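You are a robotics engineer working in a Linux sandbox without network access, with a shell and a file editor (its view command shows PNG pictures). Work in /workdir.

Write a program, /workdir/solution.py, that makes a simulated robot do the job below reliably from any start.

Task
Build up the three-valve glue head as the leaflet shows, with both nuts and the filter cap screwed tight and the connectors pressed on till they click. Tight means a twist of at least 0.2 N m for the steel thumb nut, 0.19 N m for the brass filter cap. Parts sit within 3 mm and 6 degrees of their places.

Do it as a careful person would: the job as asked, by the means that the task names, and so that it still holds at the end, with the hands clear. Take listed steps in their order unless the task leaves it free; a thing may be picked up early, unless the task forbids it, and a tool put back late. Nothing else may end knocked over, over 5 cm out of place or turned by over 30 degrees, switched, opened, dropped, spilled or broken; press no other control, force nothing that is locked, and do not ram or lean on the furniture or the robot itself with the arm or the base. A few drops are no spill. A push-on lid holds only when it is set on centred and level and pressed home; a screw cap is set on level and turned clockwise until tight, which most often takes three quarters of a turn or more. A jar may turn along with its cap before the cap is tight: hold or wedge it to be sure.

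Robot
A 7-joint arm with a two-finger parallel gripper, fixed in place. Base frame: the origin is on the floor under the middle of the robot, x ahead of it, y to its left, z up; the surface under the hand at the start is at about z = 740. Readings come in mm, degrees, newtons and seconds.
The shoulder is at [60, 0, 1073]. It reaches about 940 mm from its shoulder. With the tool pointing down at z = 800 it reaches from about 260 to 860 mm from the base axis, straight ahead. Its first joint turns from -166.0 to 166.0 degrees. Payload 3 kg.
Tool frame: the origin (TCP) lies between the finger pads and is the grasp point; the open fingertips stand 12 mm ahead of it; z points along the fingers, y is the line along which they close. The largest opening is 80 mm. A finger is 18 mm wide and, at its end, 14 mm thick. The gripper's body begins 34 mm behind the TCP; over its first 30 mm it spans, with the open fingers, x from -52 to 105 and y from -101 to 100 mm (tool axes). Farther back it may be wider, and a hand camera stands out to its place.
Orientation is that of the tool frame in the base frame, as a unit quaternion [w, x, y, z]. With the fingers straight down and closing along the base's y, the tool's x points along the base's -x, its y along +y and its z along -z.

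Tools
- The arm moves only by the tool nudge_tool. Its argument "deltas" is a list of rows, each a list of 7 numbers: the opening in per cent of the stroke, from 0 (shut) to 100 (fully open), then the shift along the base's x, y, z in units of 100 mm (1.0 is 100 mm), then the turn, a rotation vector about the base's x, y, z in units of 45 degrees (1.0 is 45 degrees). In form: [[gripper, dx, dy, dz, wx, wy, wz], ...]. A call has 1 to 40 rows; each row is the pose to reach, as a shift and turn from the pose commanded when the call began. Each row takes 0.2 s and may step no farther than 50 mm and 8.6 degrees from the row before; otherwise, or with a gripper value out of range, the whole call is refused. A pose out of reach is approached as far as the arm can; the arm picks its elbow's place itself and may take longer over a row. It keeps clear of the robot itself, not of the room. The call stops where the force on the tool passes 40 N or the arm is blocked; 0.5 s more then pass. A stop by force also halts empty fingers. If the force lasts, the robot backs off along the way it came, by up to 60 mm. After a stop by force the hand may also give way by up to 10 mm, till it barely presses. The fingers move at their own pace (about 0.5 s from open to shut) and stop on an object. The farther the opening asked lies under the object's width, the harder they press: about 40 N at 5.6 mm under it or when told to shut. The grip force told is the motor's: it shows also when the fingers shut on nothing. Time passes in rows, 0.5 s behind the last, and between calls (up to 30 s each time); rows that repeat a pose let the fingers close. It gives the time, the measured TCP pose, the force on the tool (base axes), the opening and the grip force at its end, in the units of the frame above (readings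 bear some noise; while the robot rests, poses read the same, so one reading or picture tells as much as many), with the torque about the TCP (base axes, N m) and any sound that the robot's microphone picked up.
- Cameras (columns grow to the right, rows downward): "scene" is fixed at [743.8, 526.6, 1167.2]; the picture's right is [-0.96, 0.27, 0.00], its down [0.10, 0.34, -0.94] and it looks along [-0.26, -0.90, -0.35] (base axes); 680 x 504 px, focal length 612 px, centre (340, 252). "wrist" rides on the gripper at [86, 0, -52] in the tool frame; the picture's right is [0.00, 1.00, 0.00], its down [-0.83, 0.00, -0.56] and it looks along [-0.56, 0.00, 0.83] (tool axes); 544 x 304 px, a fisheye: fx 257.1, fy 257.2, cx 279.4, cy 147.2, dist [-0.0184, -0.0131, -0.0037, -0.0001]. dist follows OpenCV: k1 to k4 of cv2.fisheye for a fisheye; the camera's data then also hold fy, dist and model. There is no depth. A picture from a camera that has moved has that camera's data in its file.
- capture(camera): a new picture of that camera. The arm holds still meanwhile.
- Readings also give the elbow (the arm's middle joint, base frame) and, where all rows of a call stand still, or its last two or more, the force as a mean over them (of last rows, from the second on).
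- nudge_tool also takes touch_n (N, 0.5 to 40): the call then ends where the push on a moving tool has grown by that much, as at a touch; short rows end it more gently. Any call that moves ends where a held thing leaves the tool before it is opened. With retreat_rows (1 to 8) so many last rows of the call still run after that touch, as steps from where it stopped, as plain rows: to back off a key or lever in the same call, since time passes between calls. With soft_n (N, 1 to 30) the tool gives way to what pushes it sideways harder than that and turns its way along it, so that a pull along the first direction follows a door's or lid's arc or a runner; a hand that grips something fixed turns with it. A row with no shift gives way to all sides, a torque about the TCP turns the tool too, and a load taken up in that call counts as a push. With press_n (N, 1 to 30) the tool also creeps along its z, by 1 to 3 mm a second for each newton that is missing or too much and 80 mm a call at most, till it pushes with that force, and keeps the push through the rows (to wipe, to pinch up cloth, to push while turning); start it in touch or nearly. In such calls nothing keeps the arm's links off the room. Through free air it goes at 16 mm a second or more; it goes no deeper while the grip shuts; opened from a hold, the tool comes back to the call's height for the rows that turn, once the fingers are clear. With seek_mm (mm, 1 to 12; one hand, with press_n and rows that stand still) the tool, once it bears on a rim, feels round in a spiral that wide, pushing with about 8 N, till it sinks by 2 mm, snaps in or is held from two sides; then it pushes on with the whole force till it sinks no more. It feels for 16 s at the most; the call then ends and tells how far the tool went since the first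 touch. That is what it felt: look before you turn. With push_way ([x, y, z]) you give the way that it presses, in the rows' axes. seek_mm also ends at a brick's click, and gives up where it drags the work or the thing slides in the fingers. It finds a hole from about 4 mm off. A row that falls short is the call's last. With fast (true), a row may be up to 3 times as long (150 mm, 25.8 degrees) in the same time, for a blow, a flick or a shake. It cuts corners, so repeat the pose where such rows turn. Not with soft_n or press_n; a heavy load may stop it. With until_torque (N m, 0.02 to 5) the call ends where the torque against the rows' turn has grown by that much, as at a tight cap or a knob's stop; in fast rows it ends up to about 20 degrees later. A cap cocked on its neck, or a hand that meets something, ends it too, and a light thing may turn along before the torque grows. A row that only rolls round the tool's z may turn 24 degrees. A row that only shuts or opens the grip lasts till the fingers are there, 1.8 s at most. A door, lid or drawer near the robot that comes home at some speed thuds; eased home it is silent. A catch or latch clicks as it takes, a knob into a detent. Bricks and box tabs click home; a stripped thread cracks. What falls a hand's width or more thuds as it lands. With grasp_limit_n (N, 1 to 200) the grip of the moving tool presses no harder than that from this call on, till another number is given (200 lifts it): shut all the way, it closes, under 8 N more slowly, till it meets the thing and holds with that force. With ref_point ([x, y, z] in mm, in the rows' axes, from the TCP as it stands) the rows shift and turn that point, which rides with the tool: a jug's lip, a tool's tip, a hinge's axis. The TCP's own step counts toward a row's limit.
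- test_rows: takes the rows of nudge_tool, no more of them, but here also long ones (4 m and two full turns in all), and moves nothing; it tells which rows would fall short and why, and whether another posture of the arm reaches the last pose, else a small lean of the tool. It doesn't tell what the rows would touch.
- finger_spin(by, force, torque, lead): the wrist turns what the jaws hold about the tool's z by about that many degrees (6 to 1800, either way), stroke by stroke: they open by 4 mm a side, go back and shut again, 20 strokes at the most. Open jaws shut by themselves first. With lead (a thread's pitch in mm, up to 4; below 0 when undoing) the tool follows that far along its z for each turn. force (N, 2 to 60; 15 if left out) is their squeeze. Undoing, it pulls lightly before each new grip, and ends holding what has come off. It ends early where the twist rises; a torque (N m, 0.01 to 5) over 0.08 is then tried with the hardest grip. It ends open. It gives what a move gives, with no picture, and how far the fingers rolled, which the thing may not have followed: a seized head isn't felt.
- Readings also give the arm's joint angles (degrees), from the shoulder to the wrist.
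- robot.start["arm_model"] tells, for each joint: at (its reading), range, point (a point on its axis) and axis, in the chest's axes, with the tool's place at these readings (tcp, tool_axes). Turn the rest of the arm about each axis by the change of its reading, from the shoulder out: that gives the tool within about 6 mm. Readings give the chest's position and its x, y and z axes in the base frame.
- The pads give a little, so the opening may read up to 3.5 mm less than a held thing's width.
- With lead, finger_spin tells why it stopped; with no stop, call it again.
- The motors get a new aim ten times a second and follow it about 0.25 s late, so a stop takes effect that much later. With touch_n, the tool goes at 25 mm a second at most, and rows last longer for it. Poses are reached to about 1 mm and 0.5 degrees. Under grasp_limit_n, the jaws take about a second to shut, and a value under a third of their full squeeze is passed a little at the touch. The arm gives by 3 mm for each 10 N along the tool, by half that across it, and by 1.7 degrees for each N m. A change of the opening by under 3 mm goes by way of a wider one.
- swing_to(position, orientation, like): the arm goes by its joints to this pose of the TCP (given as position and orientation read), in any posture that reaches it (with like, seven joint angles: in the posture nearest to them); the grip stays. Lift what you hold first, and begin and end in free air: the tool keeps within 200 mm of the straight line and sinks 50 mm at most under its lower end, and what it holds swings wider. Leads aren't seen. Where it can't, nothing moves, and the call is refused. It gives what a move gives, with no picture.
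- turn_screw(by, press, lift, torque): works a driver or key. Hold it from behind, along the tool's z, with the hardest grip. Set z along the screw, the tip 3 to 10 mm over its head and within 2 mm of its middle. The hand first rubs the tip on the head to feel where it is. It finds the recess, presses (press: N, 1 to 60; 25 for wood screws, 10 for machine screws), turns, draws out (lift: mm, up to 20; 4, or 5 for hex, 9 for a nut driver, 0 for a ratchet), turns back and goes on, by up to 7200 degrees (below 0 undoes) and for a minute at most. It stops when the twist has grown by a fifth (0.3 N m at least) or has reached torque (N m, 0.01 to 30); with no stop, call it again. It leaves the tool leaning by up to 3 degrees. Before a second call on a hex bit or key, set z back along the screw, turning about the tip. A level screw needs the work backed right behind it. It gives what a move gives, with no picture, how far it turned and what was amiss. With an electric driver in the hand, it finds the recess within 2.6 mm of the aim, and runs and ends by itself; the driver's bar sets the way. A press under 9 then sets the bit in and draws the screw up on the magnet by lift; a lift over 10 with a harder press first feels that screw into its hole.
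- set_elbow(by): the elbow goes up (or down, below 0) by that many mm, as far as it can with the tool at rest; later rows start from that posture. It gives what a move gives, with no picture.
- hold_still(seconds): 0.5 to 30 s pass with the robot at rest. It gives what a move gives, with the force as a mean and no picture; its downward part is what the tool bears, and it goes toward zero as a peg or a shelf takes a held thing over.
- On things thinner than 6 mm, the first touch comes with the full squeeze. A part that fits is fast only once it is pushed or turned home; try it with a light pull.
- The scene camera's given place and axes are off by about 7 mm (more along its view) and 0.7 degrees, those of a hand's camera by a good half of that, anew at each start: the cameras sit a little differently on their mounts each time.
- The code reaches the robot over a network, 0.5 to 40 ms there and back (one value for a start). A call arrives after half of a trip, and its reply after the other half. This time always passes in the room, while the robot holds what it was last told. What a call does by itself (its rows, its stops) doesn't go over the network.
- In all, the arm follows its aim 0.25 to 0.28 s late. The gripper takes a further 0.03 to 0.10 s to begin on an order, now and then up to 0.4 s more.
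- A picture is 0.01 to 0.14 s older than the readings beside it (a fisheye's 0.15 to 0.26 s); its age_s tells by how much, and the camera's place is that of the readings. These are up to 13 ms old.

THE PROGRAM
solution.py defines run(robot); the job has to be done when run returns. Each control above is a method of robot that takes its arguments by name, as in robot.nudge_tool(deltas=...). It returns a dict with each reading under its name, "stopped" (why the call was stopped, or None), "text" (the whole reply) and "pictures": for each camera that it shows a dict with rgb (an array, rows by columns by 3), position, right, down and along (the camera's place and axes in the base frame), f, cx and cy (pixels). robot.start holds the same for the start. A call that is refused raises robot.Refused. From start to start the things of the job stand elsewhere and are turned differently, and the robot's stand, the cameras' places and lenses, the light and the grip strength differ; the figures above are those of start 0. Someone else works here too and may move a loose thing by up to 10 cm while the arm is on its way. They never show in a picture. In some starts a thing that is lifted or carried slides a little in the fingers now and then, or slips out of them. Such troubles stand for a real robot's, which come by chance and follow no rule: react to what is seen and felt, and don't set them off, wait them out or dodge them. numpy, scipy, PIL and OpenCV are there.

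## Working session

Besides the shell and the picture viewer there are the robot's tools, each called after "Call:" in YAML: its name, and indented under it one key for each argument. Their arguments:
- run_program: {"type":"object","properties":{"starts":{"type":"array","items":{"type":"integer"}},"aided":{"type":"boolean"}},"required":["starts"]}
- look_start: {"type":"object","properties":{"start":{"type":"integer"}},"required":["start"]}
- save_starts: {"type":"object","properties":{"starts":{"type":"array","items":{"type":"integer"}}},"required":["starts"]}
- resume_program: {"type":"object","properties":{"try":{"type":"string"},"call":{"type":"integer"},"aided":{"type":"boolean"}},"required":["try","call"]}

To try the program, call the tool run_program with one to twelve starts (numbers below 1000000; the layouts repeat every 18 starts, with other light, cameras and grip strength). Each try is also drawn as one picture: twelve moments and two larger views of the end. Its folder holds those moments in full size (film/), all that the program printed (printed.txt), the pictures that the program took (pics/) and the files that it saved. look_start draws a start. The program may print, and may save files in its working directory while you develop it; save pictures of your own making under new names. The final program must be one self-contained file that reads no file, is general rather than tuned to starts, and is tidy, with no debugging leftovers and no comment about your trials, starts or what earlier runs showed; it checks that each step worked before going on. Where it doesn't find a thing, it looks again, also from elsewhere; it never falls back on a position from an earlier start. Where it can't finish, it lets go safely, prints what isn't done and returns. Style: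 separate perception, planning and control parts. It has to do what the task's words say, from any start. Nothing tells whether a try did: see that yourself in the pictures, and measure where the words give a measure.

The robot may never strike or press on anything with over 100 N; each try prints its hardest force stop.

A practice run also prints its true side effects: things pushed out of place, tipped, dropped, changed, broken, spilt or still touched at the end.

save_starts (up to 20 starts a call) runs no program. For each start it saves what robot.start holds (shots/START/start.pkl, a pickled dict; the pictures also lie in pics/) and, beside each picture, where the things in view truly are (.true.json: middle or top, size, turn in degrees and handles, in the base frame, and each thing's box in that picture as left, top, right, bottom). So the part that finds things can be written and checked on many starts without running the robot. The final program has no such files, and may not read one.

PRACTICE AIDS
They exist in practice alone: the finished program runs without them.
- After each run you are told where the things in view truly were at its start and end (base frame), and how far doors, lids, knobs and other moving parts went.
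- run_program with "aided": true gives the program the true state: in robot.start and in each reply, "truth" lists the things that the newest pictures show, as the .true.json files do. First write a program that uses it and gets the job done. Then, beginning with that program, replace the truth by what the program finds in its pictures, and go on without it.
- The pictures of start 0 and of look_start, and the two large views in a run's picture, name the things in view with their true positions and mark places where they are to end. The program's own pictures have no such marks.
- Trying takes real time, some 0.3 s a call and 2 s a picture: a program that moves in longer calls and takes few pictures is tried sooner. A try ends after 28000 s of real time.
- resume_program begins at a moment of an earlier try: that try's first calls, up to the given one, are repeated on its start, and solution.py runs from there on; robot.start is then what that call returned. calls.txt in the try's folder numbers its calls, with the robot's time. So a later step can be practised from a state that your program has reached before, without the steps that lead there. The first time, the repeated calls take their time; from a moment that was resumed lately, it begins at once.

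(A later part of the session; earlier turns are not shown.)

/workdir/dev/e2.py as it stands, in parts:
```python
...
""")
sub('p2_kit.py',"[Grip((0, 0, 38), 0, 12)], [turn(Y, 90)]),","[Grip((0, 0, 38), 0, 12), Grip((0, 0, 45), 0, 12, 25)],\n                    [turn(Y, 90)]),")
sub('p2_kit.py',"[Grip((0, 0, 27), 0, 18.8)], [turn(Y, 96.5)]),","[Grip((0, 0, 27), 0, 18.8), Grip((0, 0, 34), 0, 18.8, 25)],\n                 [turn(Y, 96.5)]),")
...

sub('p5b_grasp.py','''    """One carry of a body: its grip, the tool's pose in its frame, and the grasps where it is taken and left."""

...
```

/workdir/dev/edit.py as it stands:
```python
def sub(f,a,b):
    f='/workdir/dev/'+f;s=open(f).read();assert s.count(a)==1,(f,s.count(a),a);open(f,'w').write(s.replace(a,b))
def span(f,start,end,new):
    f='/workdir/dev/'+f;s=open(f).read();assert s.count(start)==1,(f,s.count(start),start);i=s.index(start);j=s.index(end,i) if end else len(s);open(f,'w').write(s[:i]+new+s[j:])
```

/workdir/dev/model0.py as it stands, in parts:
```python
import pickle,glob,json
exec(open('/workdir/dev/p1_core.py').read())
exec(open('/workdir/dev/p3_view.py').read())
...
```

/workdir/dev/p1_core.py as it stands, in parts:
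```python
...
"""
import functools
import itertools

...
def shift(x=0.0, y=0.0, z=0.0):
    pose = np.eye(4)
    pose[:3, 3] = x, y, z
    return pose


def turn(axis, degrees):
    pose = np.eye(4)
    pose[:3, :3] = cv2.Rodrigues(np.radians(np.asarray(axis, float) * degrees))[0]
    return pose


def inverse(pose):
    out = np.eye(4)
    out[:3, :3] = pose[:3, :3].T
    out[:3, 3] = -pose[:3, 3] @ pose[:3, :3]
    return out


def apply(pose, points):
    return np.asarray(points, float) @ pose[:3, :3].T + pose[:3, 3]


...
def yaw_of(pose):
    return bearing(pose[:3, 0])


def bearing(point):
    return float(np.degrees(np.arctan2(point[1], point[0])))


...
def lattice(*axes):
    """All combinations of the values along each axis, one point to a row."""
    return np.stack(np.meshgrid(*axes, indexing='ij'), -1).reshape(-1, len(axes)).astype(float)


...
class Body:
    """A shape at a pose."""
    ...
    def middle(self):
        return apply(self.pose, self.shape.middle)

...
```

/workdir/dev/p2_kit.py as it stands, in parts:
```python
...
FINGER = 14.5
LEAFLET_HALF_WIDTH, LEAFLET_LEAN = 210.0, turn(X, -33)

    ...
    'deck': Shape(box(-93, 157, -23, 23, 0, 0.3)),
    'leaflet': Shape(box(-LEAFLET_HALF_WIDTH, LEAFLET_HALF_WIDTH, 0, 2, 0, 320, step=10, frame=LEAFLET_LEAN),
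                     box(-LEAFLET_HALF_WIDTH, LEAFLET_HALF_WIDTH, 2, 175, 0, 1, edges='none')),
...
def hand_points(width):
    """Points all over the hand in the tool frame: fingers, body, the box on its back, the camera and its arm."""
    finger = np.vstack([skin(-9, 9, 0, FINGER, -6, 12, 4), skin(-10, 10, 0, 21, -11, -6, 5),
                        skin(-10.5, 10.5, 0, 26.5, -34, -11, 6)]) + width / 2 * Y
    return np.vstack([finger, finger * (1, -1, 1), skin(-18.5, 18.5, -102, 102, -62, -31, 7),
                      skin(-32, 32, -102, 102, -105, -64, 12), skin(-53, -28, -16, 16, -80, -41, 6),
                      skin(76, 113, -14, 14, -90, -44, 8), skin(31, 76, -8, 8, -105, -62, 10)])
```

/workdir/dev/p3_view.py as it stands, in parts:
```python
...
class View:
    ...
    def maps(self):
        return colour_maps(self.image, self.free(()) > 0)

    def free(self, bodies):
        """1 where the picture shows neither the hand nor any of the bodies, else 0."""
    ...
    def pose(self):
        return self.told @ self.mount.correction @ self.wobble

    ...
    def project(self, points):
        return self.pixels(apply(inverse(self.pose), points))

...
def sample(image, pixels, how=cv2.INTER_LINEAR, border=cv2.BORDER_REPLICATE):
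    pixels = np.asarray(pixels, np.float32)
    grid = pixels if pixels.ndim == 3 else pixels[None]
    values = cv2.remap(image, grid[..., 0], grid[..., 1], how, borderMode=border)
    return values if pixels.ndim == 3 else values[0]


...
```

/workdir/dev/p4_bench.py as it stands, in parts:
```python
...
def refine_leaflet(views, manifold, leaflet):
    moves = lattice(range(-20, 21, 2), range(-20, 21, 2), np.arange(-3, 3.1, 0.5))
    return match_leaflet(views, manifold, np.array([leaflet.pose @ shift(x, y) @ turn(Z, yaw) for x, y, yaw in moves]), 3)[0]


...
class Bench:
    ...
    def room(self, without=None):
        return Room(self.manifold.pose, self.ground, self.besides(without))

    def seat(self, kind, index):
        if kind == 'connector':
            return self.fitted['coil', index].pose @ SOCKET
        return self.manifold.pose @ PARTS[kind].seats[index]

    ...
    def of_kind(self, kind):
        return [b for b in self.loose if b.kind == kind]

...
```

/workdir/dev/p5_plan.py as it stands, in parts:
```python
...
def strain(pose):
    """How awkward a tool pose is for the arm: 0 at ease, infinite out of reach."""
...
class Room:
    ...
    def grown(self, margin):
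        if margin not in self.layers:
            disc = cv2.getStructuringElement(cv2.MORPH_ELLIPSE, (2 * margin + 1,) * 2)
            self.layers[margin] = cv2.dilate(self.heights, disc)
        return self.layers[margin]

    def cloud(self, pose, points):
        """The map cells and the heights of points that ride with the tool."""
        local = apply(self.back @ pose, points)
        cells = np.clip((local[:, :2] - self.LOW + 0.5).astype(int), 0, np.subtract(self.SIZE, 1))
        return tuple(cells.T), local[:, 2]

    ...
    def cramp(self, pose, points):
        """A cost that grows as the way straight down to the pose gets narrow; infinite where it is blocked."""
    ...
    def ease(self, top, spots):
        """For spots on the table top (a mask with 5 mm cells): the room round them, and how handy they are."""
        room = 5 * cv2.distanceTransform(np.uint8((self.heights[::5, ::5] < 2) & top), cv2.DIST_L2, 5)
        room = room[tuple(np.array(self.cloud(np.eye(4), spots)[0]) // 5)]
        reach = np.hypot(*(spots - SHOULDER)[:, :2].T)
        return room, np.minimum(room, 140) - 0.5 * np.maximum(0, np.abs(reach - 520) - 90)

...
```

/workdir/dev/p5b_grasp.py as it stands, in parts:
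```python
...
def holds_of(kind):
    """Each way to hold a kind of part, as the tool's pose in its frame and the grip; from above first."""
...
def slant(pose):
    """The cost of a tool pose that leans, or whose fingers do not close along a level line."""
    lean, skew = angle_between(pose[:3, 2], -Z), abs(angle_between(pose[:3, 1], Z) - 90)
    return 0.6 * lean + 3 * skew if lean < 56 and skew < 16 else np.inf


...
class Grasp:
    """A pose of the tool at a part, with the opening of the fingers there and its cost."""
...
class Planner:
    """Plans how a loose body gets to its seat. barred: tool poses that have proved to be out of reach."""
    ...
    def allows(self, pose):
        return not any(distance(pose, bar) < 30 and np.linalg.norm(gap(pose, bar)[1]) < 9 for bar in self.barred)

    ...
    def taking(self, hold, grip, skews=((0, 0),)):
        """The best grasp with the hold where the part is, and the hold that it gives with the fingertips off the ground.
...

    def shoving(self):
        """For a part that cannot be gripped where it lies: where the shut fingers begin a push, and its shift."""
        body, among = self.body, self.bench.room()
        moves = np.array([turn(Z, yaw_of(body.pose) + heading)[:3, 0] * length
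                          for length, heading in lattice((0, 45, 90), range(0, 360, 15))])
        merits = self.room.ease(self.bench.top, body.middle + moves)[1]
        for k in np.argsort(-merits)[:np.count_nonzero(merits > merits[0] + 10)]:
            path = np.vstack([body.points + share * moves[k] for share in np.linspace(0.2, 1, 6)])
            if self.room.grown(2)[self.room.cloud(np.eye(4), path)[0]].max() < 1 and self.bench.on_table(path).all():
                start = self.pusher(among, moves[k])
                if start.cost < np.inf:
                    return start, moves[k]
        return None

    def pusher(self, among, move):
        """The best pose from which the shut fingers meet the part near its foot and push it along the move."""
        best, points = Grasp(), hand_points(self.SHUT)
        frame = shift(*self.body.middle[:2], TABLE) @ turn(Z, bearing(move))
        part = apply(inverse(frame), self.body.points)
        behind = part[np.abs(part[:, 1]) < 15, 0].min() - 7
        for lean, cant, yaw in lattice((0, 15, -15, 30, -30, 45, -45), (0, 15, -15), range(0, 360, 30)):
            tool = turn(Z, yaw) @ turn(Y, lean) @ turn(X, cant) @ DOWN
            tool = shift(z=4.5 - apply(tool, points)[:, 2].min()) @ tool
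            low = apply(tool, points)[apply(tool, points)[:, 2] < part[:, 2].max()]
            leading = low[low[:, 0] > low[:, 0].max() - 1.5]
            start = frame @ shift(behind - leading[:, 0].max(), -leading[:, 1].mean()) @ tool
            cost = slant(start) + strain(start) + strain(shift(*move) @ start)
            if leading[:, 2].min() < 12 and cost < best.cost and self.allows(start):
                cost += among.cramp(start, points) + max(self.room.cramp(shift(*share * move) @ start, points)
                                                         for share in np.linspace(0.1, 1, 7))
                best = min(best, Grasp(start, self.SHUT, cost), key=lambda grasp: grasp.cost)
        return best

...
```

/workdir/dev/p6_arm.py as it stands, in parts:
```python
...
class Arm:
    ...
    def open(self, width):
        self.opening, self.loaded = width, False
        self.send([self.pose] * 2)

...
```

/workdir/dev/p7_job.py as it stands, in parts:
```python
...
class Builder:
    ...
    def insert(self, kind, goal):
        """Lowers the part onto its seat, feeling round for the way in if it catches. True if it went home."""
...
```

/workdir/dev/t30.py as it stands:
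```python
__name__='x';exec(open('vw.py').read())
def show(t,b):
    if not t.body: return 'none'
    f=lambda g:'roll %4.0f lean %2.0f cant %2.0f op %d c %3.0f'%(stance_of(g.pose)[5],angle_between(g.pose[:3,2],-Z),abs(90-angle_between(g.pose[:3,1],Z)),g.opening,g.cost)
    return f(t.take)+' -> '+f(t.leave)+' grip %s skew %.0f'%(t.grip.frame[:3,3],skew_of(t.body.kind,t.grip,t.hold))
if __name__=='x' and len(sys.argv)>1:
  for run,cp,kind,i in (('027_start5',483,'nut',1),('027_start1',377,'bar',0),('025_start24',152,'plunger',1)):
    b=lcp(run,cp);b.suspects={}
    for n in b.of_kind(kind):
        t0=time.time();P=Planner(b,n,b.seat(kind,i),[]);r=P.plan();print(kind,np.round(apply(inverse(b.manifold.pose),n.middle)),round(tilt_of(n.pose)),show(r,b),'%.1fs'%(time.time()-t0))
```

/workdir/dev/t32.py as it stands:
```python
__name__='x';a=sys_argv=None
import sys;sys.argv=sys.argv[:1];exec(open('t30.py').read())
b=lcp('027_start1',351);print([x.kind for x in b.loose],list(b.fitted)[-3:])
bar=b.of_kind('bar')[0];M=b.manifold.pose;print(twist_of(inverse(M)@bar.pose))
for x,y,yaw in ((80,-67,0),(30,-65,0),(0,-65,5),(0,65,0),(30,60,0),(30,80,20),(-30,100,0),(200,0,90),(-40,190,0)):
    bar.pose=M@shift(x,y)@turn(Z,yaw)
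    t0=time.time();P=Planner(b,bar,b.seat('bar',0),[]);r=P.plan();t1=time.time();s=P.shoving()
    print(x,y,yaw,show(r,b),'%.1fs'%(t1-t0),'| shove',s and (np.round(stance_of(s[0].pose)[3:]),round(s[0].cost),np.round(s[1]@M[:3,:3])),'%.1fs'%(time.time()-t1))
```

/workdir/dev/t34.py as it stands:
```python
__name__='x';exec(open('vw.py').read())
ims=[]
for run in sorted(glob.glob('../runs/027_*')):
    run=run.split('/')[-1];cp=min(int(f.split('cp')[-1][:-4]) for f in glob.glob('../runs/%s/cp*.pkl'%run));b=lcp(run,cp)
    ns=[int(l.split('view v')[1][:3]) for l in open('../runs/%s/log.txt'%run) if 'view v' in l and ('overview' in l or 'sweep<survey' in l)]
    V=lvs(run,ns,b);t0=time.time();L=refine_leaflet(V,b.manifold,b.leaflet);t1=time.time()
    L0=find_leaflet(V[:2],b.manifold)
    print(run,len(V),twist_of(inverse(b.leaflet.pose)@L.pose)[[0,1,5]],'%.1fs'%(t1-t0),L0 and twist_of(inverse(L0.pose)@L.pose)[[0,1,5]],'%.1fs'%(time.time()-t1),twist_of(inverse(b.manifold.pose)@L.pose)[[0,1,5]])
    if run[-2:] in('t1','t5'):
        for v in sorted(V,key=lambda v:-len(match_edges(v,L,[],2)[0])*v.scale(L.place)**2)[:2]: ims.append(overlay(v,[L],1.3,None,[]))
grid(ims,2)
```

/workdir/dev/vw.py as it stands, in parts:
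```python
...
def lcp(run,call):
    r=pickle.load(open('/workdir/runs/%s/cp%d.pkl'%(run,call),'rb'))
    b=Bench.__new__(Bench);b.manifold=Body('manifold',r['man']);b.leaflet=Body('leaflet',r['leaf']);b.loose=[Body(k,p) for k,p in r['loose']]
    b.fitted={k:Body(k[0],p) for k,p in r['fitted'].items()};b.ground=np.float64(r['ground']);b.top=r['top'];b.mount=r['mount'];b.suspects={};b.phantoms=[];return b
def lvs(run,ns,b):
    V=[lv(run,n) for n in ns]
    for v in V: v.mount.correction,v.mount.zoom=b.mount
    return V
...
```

View /workdir/view/m.png

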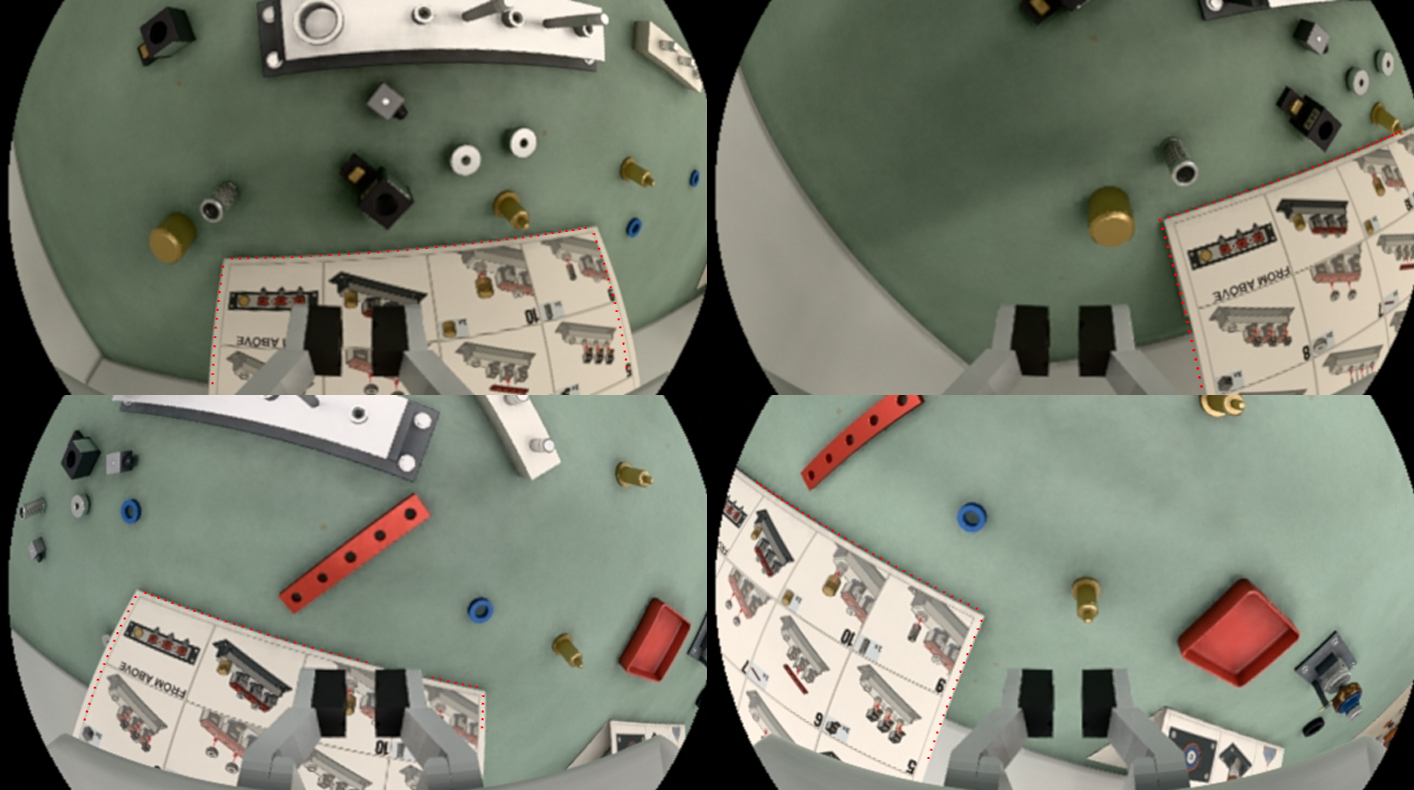

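```bash
cd /workdir/dev; cat > t35.py <<'E'
__name__='x';exec(open('vw.py').read())
from scipy.optimize import minimize
for run in sorted(glob.glob('../runs/027_*')):
    run=run.split('/')[-1];cp=min(int(f.split('cp')[-1][:-4]) for f in glob.glob('../runs/%s/cp*.pkl'%run));b=lcp(run,cp)
    ns=[int(l.split('view v')[1][:3]) for l in open('../runs/%s/log.txt'%run) if 'view v' in l and int(l[1:5])<=cp]
    V=lvs(run,ns,b);L=refine_leaflet(V[:10],b.manifold,b.leaflet)
    F=[v.free([b.manifold]) for v in V]
    A=[cv2.GaussianBlur(v.maps['thing']*f,(0,0),.7) for v,f in zip(V,F)];B=[cv2.GaussianBlur(v.maps['table']*f,(0,0),.7) for v,f in zip(V,F)]
    def score(p,g=2):
        x,y,yaw,half,lean=p
        def pts(g): return apply(L.pose@shift(x,y)@turn(Z,yaw)@turn(X,-lean),np.vstack([lattice(np.linspace(-half,half,25),[0],[-g]),lattice((-half-g,half+g),[0],np.arange(10,300,10))]))
        return -sum((sample(a,v.project(pts(-g)),border=0)*sample(c,v.project(pts(g)),border=0)).sum() for v,a,c in zip(V,A,B))
    best=None
    for lean in (24,28,33):
        p=np.array([0,0,0,212,lean],float)
        for g in (5,2.5): r=minimize(score,p,(g,),method='Nelder-Mead',options=dict(initial_simplex=p+np.vstack([np.zeros(5),np.diag([3,3,1,3,2])]),xatol=.1,fatol=.05));p=r.x
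        if best is None or r.fun<best.fun: best=r
    print(run,best.x,round(best.fun),round(score([0,0,0,210,33],2.5)))
E
python3 t35.py
```

```text
027_start1 [ -3.04  -0.81  -0.05 213.25  27.56] -262 -199
027_start2 [ -5.06   0.5    0.11 213.26  27.33] -218 -185
027_start21 [ -3.29  -0.56  -0.07 213.63  27.72] -210 -175
027_start24 [ -6.41   0.71  -0.16 213.22  28.28] -237 -180
027_start26 [  4.97   0.5    0.16 212.92  27.6 ] -235 -188
027_start4 [ -5.36   0.39  -0.08 213.63  27.94] -268 -227
027_start5 [ -0.85   0.42  -0.29 212.61  27.04] -215 -177
027_start7 [ -4.27   1.12  -0.08 213.55  28.3 ] -278 -204
```

```bash
cd /workdir/dev; cat > /tmp/e4.py <<'E'
import sys;sys.path.insert(0,'/workdir/dev')
from edit import *
sub('p2_kit.py',"LEAFLET_HALF_WIDTH, LEAFLET_LEAN = 210.0, turn(X, -33)","LEAFLET_HALF_WIDTH, LEAFLET_LEAN = 213.3, turn(X, -27.7)")
sub('p2_kit.py',"0, 2, 0, 320, step=10","0, 2, 0, 305, step=10")
span('p5b_grasp.py','    def shoving(self):','    def pusher(self','''    def shoving(self):
        """For a part that cannot be gripped where it lies: where the shut fingers begin a push, and its shift.

        The push takes it to where it can be gripped, or failing that to where there is more room.
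        """
        body, among, fallback = self.body, self.bench.room(), None
        moves = np.array([turn(Z, yaw_of(body.pose) + heading)[:3, 0] * length
                          for length, heading in lattice((0, 40, 80, 120), range(0, 360, 30))])[11:]
        gains = self.room.ease(self.bench.top, body.middle + moves)[1]
        gains = gains - gains[0] - 0.2 * np.linalg.norm(moves, axis=1)
        for k in 1 + np.argsort(-gains[1:]):
            path = np.vstack([body.points + share * moves[k] for share in np.linspace(0.2, 1, 9)])
            if self.room.grown(1)[self.room.cloud(np.eye(4), path)[0]].max() < 1:
                there = copy.copy(self)
                there.body = Body(self.kind, shift(*moves[k]) @ body.pose)
                free = any(there.taking(hold, grip)[0].cost < 150 for hold, grip in holds_of(self.kind))
                start = self.pusher(among, moves[k]) if free or gains[k] > 5 and not fallback else Grasp()
                if start.cost < np.inf:
                    fallback = start, moves[k]
                    if free:
                        break
        return fallback

''')
sub('p1_core.py',"import functools\n","import copy\nimport functools\n")
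sub('p5b_grasp.py',"lattice((0, 15, -15, 30, -30, 45, -45), (0, 15, -15), range(0, 360, 30))","lattice((0, 12, -12, 25, -25, 40, -40, 53, -53), (0, 15, -15), range(0, 360, 30))")
E
python3 /tmp/e4.py; python3 t34.py; python3 t32.py; python3 t30.py 1
```

```text
027_start1 10 [ 4.  -8.  -0.5] 1.3s [-0.87 -1.97  0.3 ] 1.0s [ 57.78 210.83   0.17]
027_start2 10 [-4.  0.  0.] 1.2s [-0.33 -3.09 -0.34] 0.9s [ 35.89 242.4   -1.85]
027_start21 10 [ 8. -2.  0.] 1.2s [-2.58 -1.65  0.53] 1.0s [ 41.55 246.21   1.66]
027_start24 10 [0. 0. 1.] 1.3s [-1.85 -2.7  -0.06] 0.9s [132.99 232.99   4.37]
027_start26 10 [-2. -2.  0.] 1.3s [ 0.26 -3.97 -0.07] 0.9s [-11.87 227.25   0.23]
027_start4 10 [-6.  -6.  -1.5] 1.2s [-0.87 -3.12  0.12] 1.0s [ 11.53 233.63  -2.75]
027_start5 10 [ 2. -2.  0.] 1.2s [ 2.81 -3.63  0.21] 0.9s [-83.63 223.83   0.86]
027_start7 10 [ 2. -2.  0.] 1.2s [ 0.14 -4.71  0.28] 1.0s [ 38.51 189.01  -0.07]
['bar', 'cap', 'rack', 'connector', 'connector', 'connector', 'nut', 'nut', 'filter'] [('coil', 0), ('coil', 1), ('coil', 2)]
[  79.79  -67.75   -0.      0.      0.   -179.96]
80 -67 0 roll   80 lean 40 cant  0 op 32 c 159 -> roll  -78 lean 40 cant  0 op 32 c  29 grip [68.   0.   7.5] skew 0 0.4s | shove (array([   6.,   42., -151.]), 105, array([-120.,   -0.,   -0.])) 7.3s
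30 -65 0 none 3.1s | shove None 7.9s
0 -65 5 none 3.1s | shove None 9.0s
0 65 0 none 3.1s | shove None 1.1s
30 60 0 none 3.2s | shove None 0.0s
30 80 20 roll   47 lean 25 cant  0 op 46 c 188 -> roll  -41 lean 25 cant  0 op 46 c 217 grip [68.   0.   7.5] skew 20 1.8s | shove (array([ -27.,   11., -163.]), 125, array([113.,  41.,   0.])) 0.7s
-30 100 0 roll  -77 lean 30 cant  0 op 40 c  93 -> roll  -78 lean 30 cant  0 op 32 c  18 grip [68.   0.   7.5] skew 0 0.3s | shove None 0.0s
200 0 90 roll  -15 lean  0 cant  0 op 40 c  51 -> roll  -89 lean  0 cant  0 op 32 c   2 grip [-50.    0.    7.5] skew 0 0.2s | shove (array([  18.,   18., -100.]), 60, array([104., -60.,   0.])) 1.2s
-40 190 0 none 2.8s | shove None 4.6s
nut [173. 316.   8.] 0 roll  -66 lean 27 cant 10 op 37 c  84 -> roll  -76 lean 25 cant  0 op 46 c 246 grip [ 0.   0.  11.5] skew 10 5.4s
```

View /workdir/view/m.png

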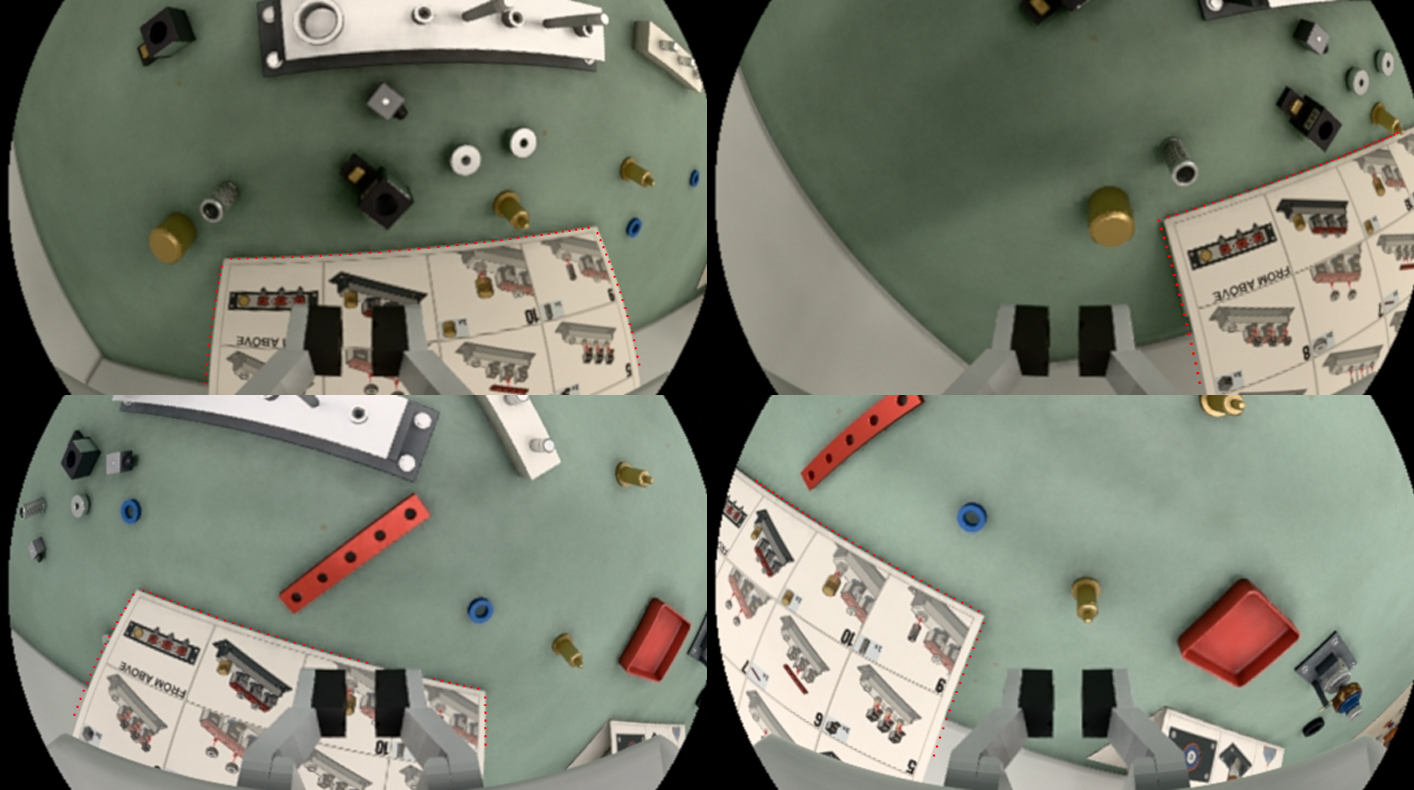

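```bash
cd /workdir/dev; cat > t33.py <<'E'
__name__='x'
import sys;sys.argv=sys.argv[:1];exec(open('t30.py').read())
import collections
b=lcp('027_start1',351);b.loose=b.of_kind('bar')
bar=b.of_kind('bar')[0];M=b.manifold.pose;print(apply(inverse(M),SHOULDER))
for (x,y),head in (((30,-65),0),((30,-65),180),((30,-65),270),((0,65),0),((0,65),180),((0,65),90)):
    bar.pose=M@shift(x,y);self=Planner(b,bar,b.seat('bar',0),[]);among=b.room();move=120*(M@turn(Z,head))[:3,0]
    points=hand_points(2);frame=shift(*self.body.middle[:2],TABLE)@turn(Z,bearing(move));part=apply(inverse(frame),self.body.points);behind=part[np.abs(part[:,1])<15,0].min()-7
    C=collections.Counter()
    for lean,cant,yaw in lattice((0,12,-12,25,-25,40,-40,53,-53),(0,15,-15),range(0,360,15)):
        tool=turn(Z,yaw)@turn(Y,lean)@turn(X,cant)@DOWN
        tool=shift(z=4.5-apply(tool,points)[:,2].min())@tool
        low=apply(tool,points)[apply(tool,points)[:,2]<part[:,2].max()];leading=low[low[:,0]>low[:,0].max()-1.5]
        start=frame@shift(behind-leading[:,0].max(),-leading[:,1].mean())@tool
        r=np.isfinite(slant(start)+strain(start)+strain(shift(*move)@start));tip=apply(tool,points)[:,2].argmin();ok=points[tip,2]>10
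        a=np.isfinite(among.cramp(start,points));n=sum(np.isfinite(self.room.cramp(shift(*s*move)@start,points)) for s in np.linspace(.1,1,7))
        if ok and a and n>3: C['reach' if r else 'noreach',int(n),lean,cant,yaw]+=1
    print(x,y,head,[k for k in C][:14])
E
python3 t33.py
```

```text
[  55.54 -597.94  333.  ]
30 -65 0 [('noreach', 6, np.float64(40.0), np.float64(0.0), np.float64(255.0)), ('noreach', 7, np.float64(40.0), np.float64(0.0), np.float64(270.0)), ('noreach', 7, np.float64(40.0), np.float64(0.0), np.float64(285.0)), ('noreach', 7, np.float64(40.0), np.float64(15.0), np.float64(270.0)), ('noreach', 7, np.float64(40.0), np.float64(15.0), np.float64(285.0)), ('noreach', 7, np.float64(40.0), np.float64(15.0), np.float64(300.0)), ('noreach', 5, np.float64(40.0), np.float64(-15.0), np.float64(240.0)), ('noreach', 7, np.float64(40.0), np.float64(-15.0), np.float64(255.0)), ('noreach', 7, np.float64(40.0), np.float64(-15.0), np.float64(270.0))]
30 -65 180 [('noreach', 5, np.float64(-25.0), np.float64(-15.0), np.float64(300.0)), ('noreach', 7, np.float64(40.0), np.float64(0.0), np.float64(75.0)), ('noreach', 7, np.float64(40.0), np.float64(0.0), np.float64(90.0)), ('noreach', 7, np.float64(40.0), np.float64(0.0), np.float64(105.0)), ('noreach', 7, np.float64(40.0), np.float64(15.0), np.float64(90.0)), ('noreach', 7, np.float64(40.0), np.float64(15.0), np.float64(105.0)), ('noreach', 7, np.float64(40.0), np.float64(15.0), np.float64(120.0)), ('noreach', 4, np.float64(40.0), np.float64(15.0), np.float64(135.0)), ('noreach', 7, np.float64(40.0), np.float64(-15.0), np.float64(60.0)), ('noreach', 7, np.float64(40.0), np.float64(-15.0), np.float64(75.0)), ('noreach', 6, np.float64(40.0), np.float64(-15.0), np.float64(90.0))]
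30 -65 270 []
0 65 0 [('reach', 7, np.float64(-12.0), np.float64(0.0), np.float64(255.0)), ('reach', 7, np.float64(-12.0), np.float64(0.0), np.float64(270.0)), ('reach', 7, np.float64(-12.0), np.float64(0.0), np.float64(285.0)), ('reach', 7, np.float64(-12.0), np.float64(15.0), np.float64(255.0)), ('reach', 7, np.float64(-12.0), np.float64(-15.0), np.float64(270.0)), ('reach', 7, np.float64(-12.0), np.float64(-15.0), np.float64(285.0)), ('reach', 7, np.float64(-12.0), np.float64(-15.0), np.float64(300.0)), ('reach', 7, np.float64(-25.0), np.float64(0.0), np.float64(255.0)), ('reach', 7, np.float64(-25.0), np.float64(0.0), np.float64(270.0)), ('reach', 7, np.float64(-25.0), np.float64(0.0), np.float64(285.0)), ('reach', 4, np.float64(-25.0), np.float64(0.0), np.float64(300.0)), ('reach', 7, np.float64(-25.0), np.float64(15.0), np.float64(240.0)), ('reach', 7, np.float64(-25.0), np.float64(15.0), np.float64(255.0)), ('reach', 7, np.float64(-25.0), np.float64(15.0), np.float64(270.0))]
0 65 180 [('reach', 7, np.float64(-12.0), np.float64(0.0), np.float64(75.0)), ('reach', 7, np.float64(-12.0), np.float64(0.0), np.float64(90.0)), ('reach', 7, np.float64(-12.0), np.float64(0.0), np.float64(105.0)), ('reach', 7, np.float64(-12.0), np.float64(15.0), np.float64(60.0)), ('reach', 7, np.float64(-12.0), np.float64(15.0), np.float64(75.0)), ('reach', 7, np.float64(-12.0), np.float64(15.0), np.float64(90.0)), ('reach', 7, np.float64(-12.0), np.float64(-15.0), np.float64(105.0)), ('reach', 7, np.float64(-25.0), np.float64(0.0), np.float64(75.0)), ('reach', 7, np.float64(-25.0), np.float64(0.0), np.float64(90.0)), ('reach', 7, np.float64(-25.0), np.float64(0.0), np.float64(105.0)), ('reach', 4, np.float64(-25.0), np.float64(15.0), np.float64(45.0)), ('reach', 7, np.float64(-25.0), np.float64(15.0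), np.float64(60.0)), ('reach', 7, np.float64(-25.0), np.float64(15.0), np.float64(75.0)), ('reach', 7, np.float64(-25.0), np.float64(15.0), np.float64(90.0))]
0 65 90 []
```

```bash
cd /workdir/dev; python3 - <<'E'
from edit import *
sub('p5b_grasp.py',"lattice((0, 12, -12, 25, -25, 40, -40, 53, -53), (0, 15, -15), range(0, 360, 30))","lattice(sorted(range(-54, 55, 6), key=abs), (0, 15, -15), range(0, 360, 30))")
sub('p5b_grasp.py',"""            tool = shift(z=4.5 - apply(tool, points)[:, 2].min()) @ tool
            low = apply(tool, points)[apply(tool, points)[:, 2] < part[:, 2].max()]
            leading = low[low[:, 0] > low[:, 0].max() - 1.5]
            start = frame @ shift(behind - leading[:, 0].max(), -leading[:, 1].mean()) @ tool
            cost = slant(start) + strain(start) + strain(shift(*move) @ start)
            if leading[:, 2].min() < 12 and cost < best.cost and self.allows(start):
                cost += among.cramp(start, points) + max(self.room.cramp(shift(*share * move) @ start, points)
                                                         for share in np.linspace(0.1, 1, 7))
                best = min(best, Grasp(start, self.SHUT, cost), key=lambda grasp: grasp.cost)
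""","""            hand = apply(tool, points)
            up = 4.5 - hand[:, 2].min()
            low = hand[hand[:, 2] + up < part[:, 2].max()]
            leading = low[low[:, 0] > low[:, 0].max() - 1.5]
            start = frame @ shift(behind - leading[:, 0].max(), -leading[:, 1].mean(), up) @ tool
            cost = slant(start) + max(strain(start), strain(shift(*move) @ start)) + among.cramp(start, points)
            if leading[:, 2].min() + up < 12 and cost < best.cost and self.allows(start):
                cost += max(self.room.cramp(shift(*share * move) @ start, points) for share in np.linspace(0.1, 1, 7))
                best = min(best, Grasp(start, self.SHUT, cost), key=lambda grasp: grasp.cost)
""")
E
sed -i "s/^bar=b.of_kind('bar')\[0\];/b.loose=b.of_kind('bar');bar=b.loose[0];/" t32.py; python3 t32.py
```

```text
['bar', 'cap', 'rack', 'connector', 'connector', 'connector', 'nut', 'nut', 'filter'] [('coil', 0), ('coil', 1), ('coil', 2)]
[  79.79  -67.75   -0.      0.      0.   -179.96]
80 -67 0 roll   80 lean 40 cant  0 op 32 c 159 -> roll  -78 lean 40 cant  0 op 32 c  29 grip [68.   0.   7.5] skew 0 0.5s | shove (array([ -32.,   10., -176.]), 154, array([40.,  0.,  0.])) 8.6s
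30 -65 0 none 3.0s | shove (array([   6.,   38., -145.]), 104, array([-120.,   -0.,   -0.])) 10.3s
0 -65 5 none 3.0s | shove None 10.4s
0 65 0 none 2.9s | shove (array([ -13.,   13., -184.]), 17, array([-80.,  -0.,  -0.])) 7.3s
30 60 0 none 3.0s | shove (array([ -17.,   17., -169.]), 19, array([120.,   0.,   0.])) 7.1s
30 80 20 roll -133 lean 25 cant  0 op 46 c 188 -> roll  -83 lean 25 cant  0 op 46 c 218 grip [-68.    0.    7.5] skew 20 1.7s | shove (array([ -14.,   20., -170.]), 37, array([-14.,  38.,  -0.])) 0.6s
-30 100 0 roll  -77 lean 30 cant  0 op 40 c  93 -> roll  -78 lean 30 cant  0 op 32 c  18 grip [68.   0.   7.5] skew 0 0.3s | shove (array([ -13.,   13., -178.]), 15, array([-35.,  20.,  -0.])) 0.8s
200 0 90 roll  -15 lean  0 cant  0 op 40 c  51 -> roll  -89 lean  0 cant  0 op 32 c   2 grip [-50.    0.    7.5] skew 0 0.2s | shove (array([30., 30., 79.]), 44, array([104., -60.,   0.])) 0.6s
-40 190 0 none 2.8s | shove None 9.4s
```

```bash
cd /workdir/dev; cat > build.sh <<'E'
#!/bin/bash
# writes the self-contained program
cd /workdir/dev; cat p1_core.py p2_kit.py p3_view.py p3b_find.py p4_bench.py p5_plan.py p5b_grasp.py p6_arm.py p7_job.py > /workdir/dev/full.py
python3 -m py_compile full.py && [ "$1" = go ] && cp full.py /workdir/solution.py
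E
chmod +x build.sh; ./build.sh; cat /workdir/solution.py; python3 t29.py 2>&1 | cut -c1-300; python3 -m pyflakes full.py 2>&1 | head
```

```text
exec(open('/workdir/dev/d_run.py').read())
seal 29 low ['0.47(0.60)4:23', '0.72(0.65)21:21', '0.75(0.66)21:24', '0.75(0.65)7:27'] med 0.84 neg [0.09 0.06 0.06] alike [0 0 0 0]
plunger 24 low ['0.45(0.68)21:42', '0.45(0.70)21:39', '0.48(0.74)7:34', '0.48(0.74)26:32'] med 0.51 neg [0.24 0.22 0.2 ] alike [0 0 0 0]
coil 33 low ['0.39(0.48)24:62', '0.61(0.62)7:62', '0.65(0.66)21:61', '0.65(0.67)21:57'] med 0.74 neg [0.17 0.13 0.12] alike [-0.11 -0.14 -0.16 -0.16]
nut 16 low ['0.48(0.67)2:68', '0.61(0.73)21:77', '0.63(0.65)7:69', '0.63(0.77)4:96'] med 0.66 neg [0.11 0.1  0.09] alike [0 0 0 0]
connector 25 low ['0.46(0.57)7:82', '0.48(0.57)21:90', '0.49(0.55)7:89', '0.54(0.59)2:89'] med 0.70 neg [0.15 0.14 0.14] alike [ 0.01 -0.11 -0.13 -0.16]
filter 6 low ['0.33(0.50)7:100', '0.44(0.48)21:101', '0.62(0.63)2:96', '0.67(0.63)26:84'] med 0.64 neg [0.14 0.11 0.09] alike [0 0 0 0]
python3.13: No module named pyflakes
```

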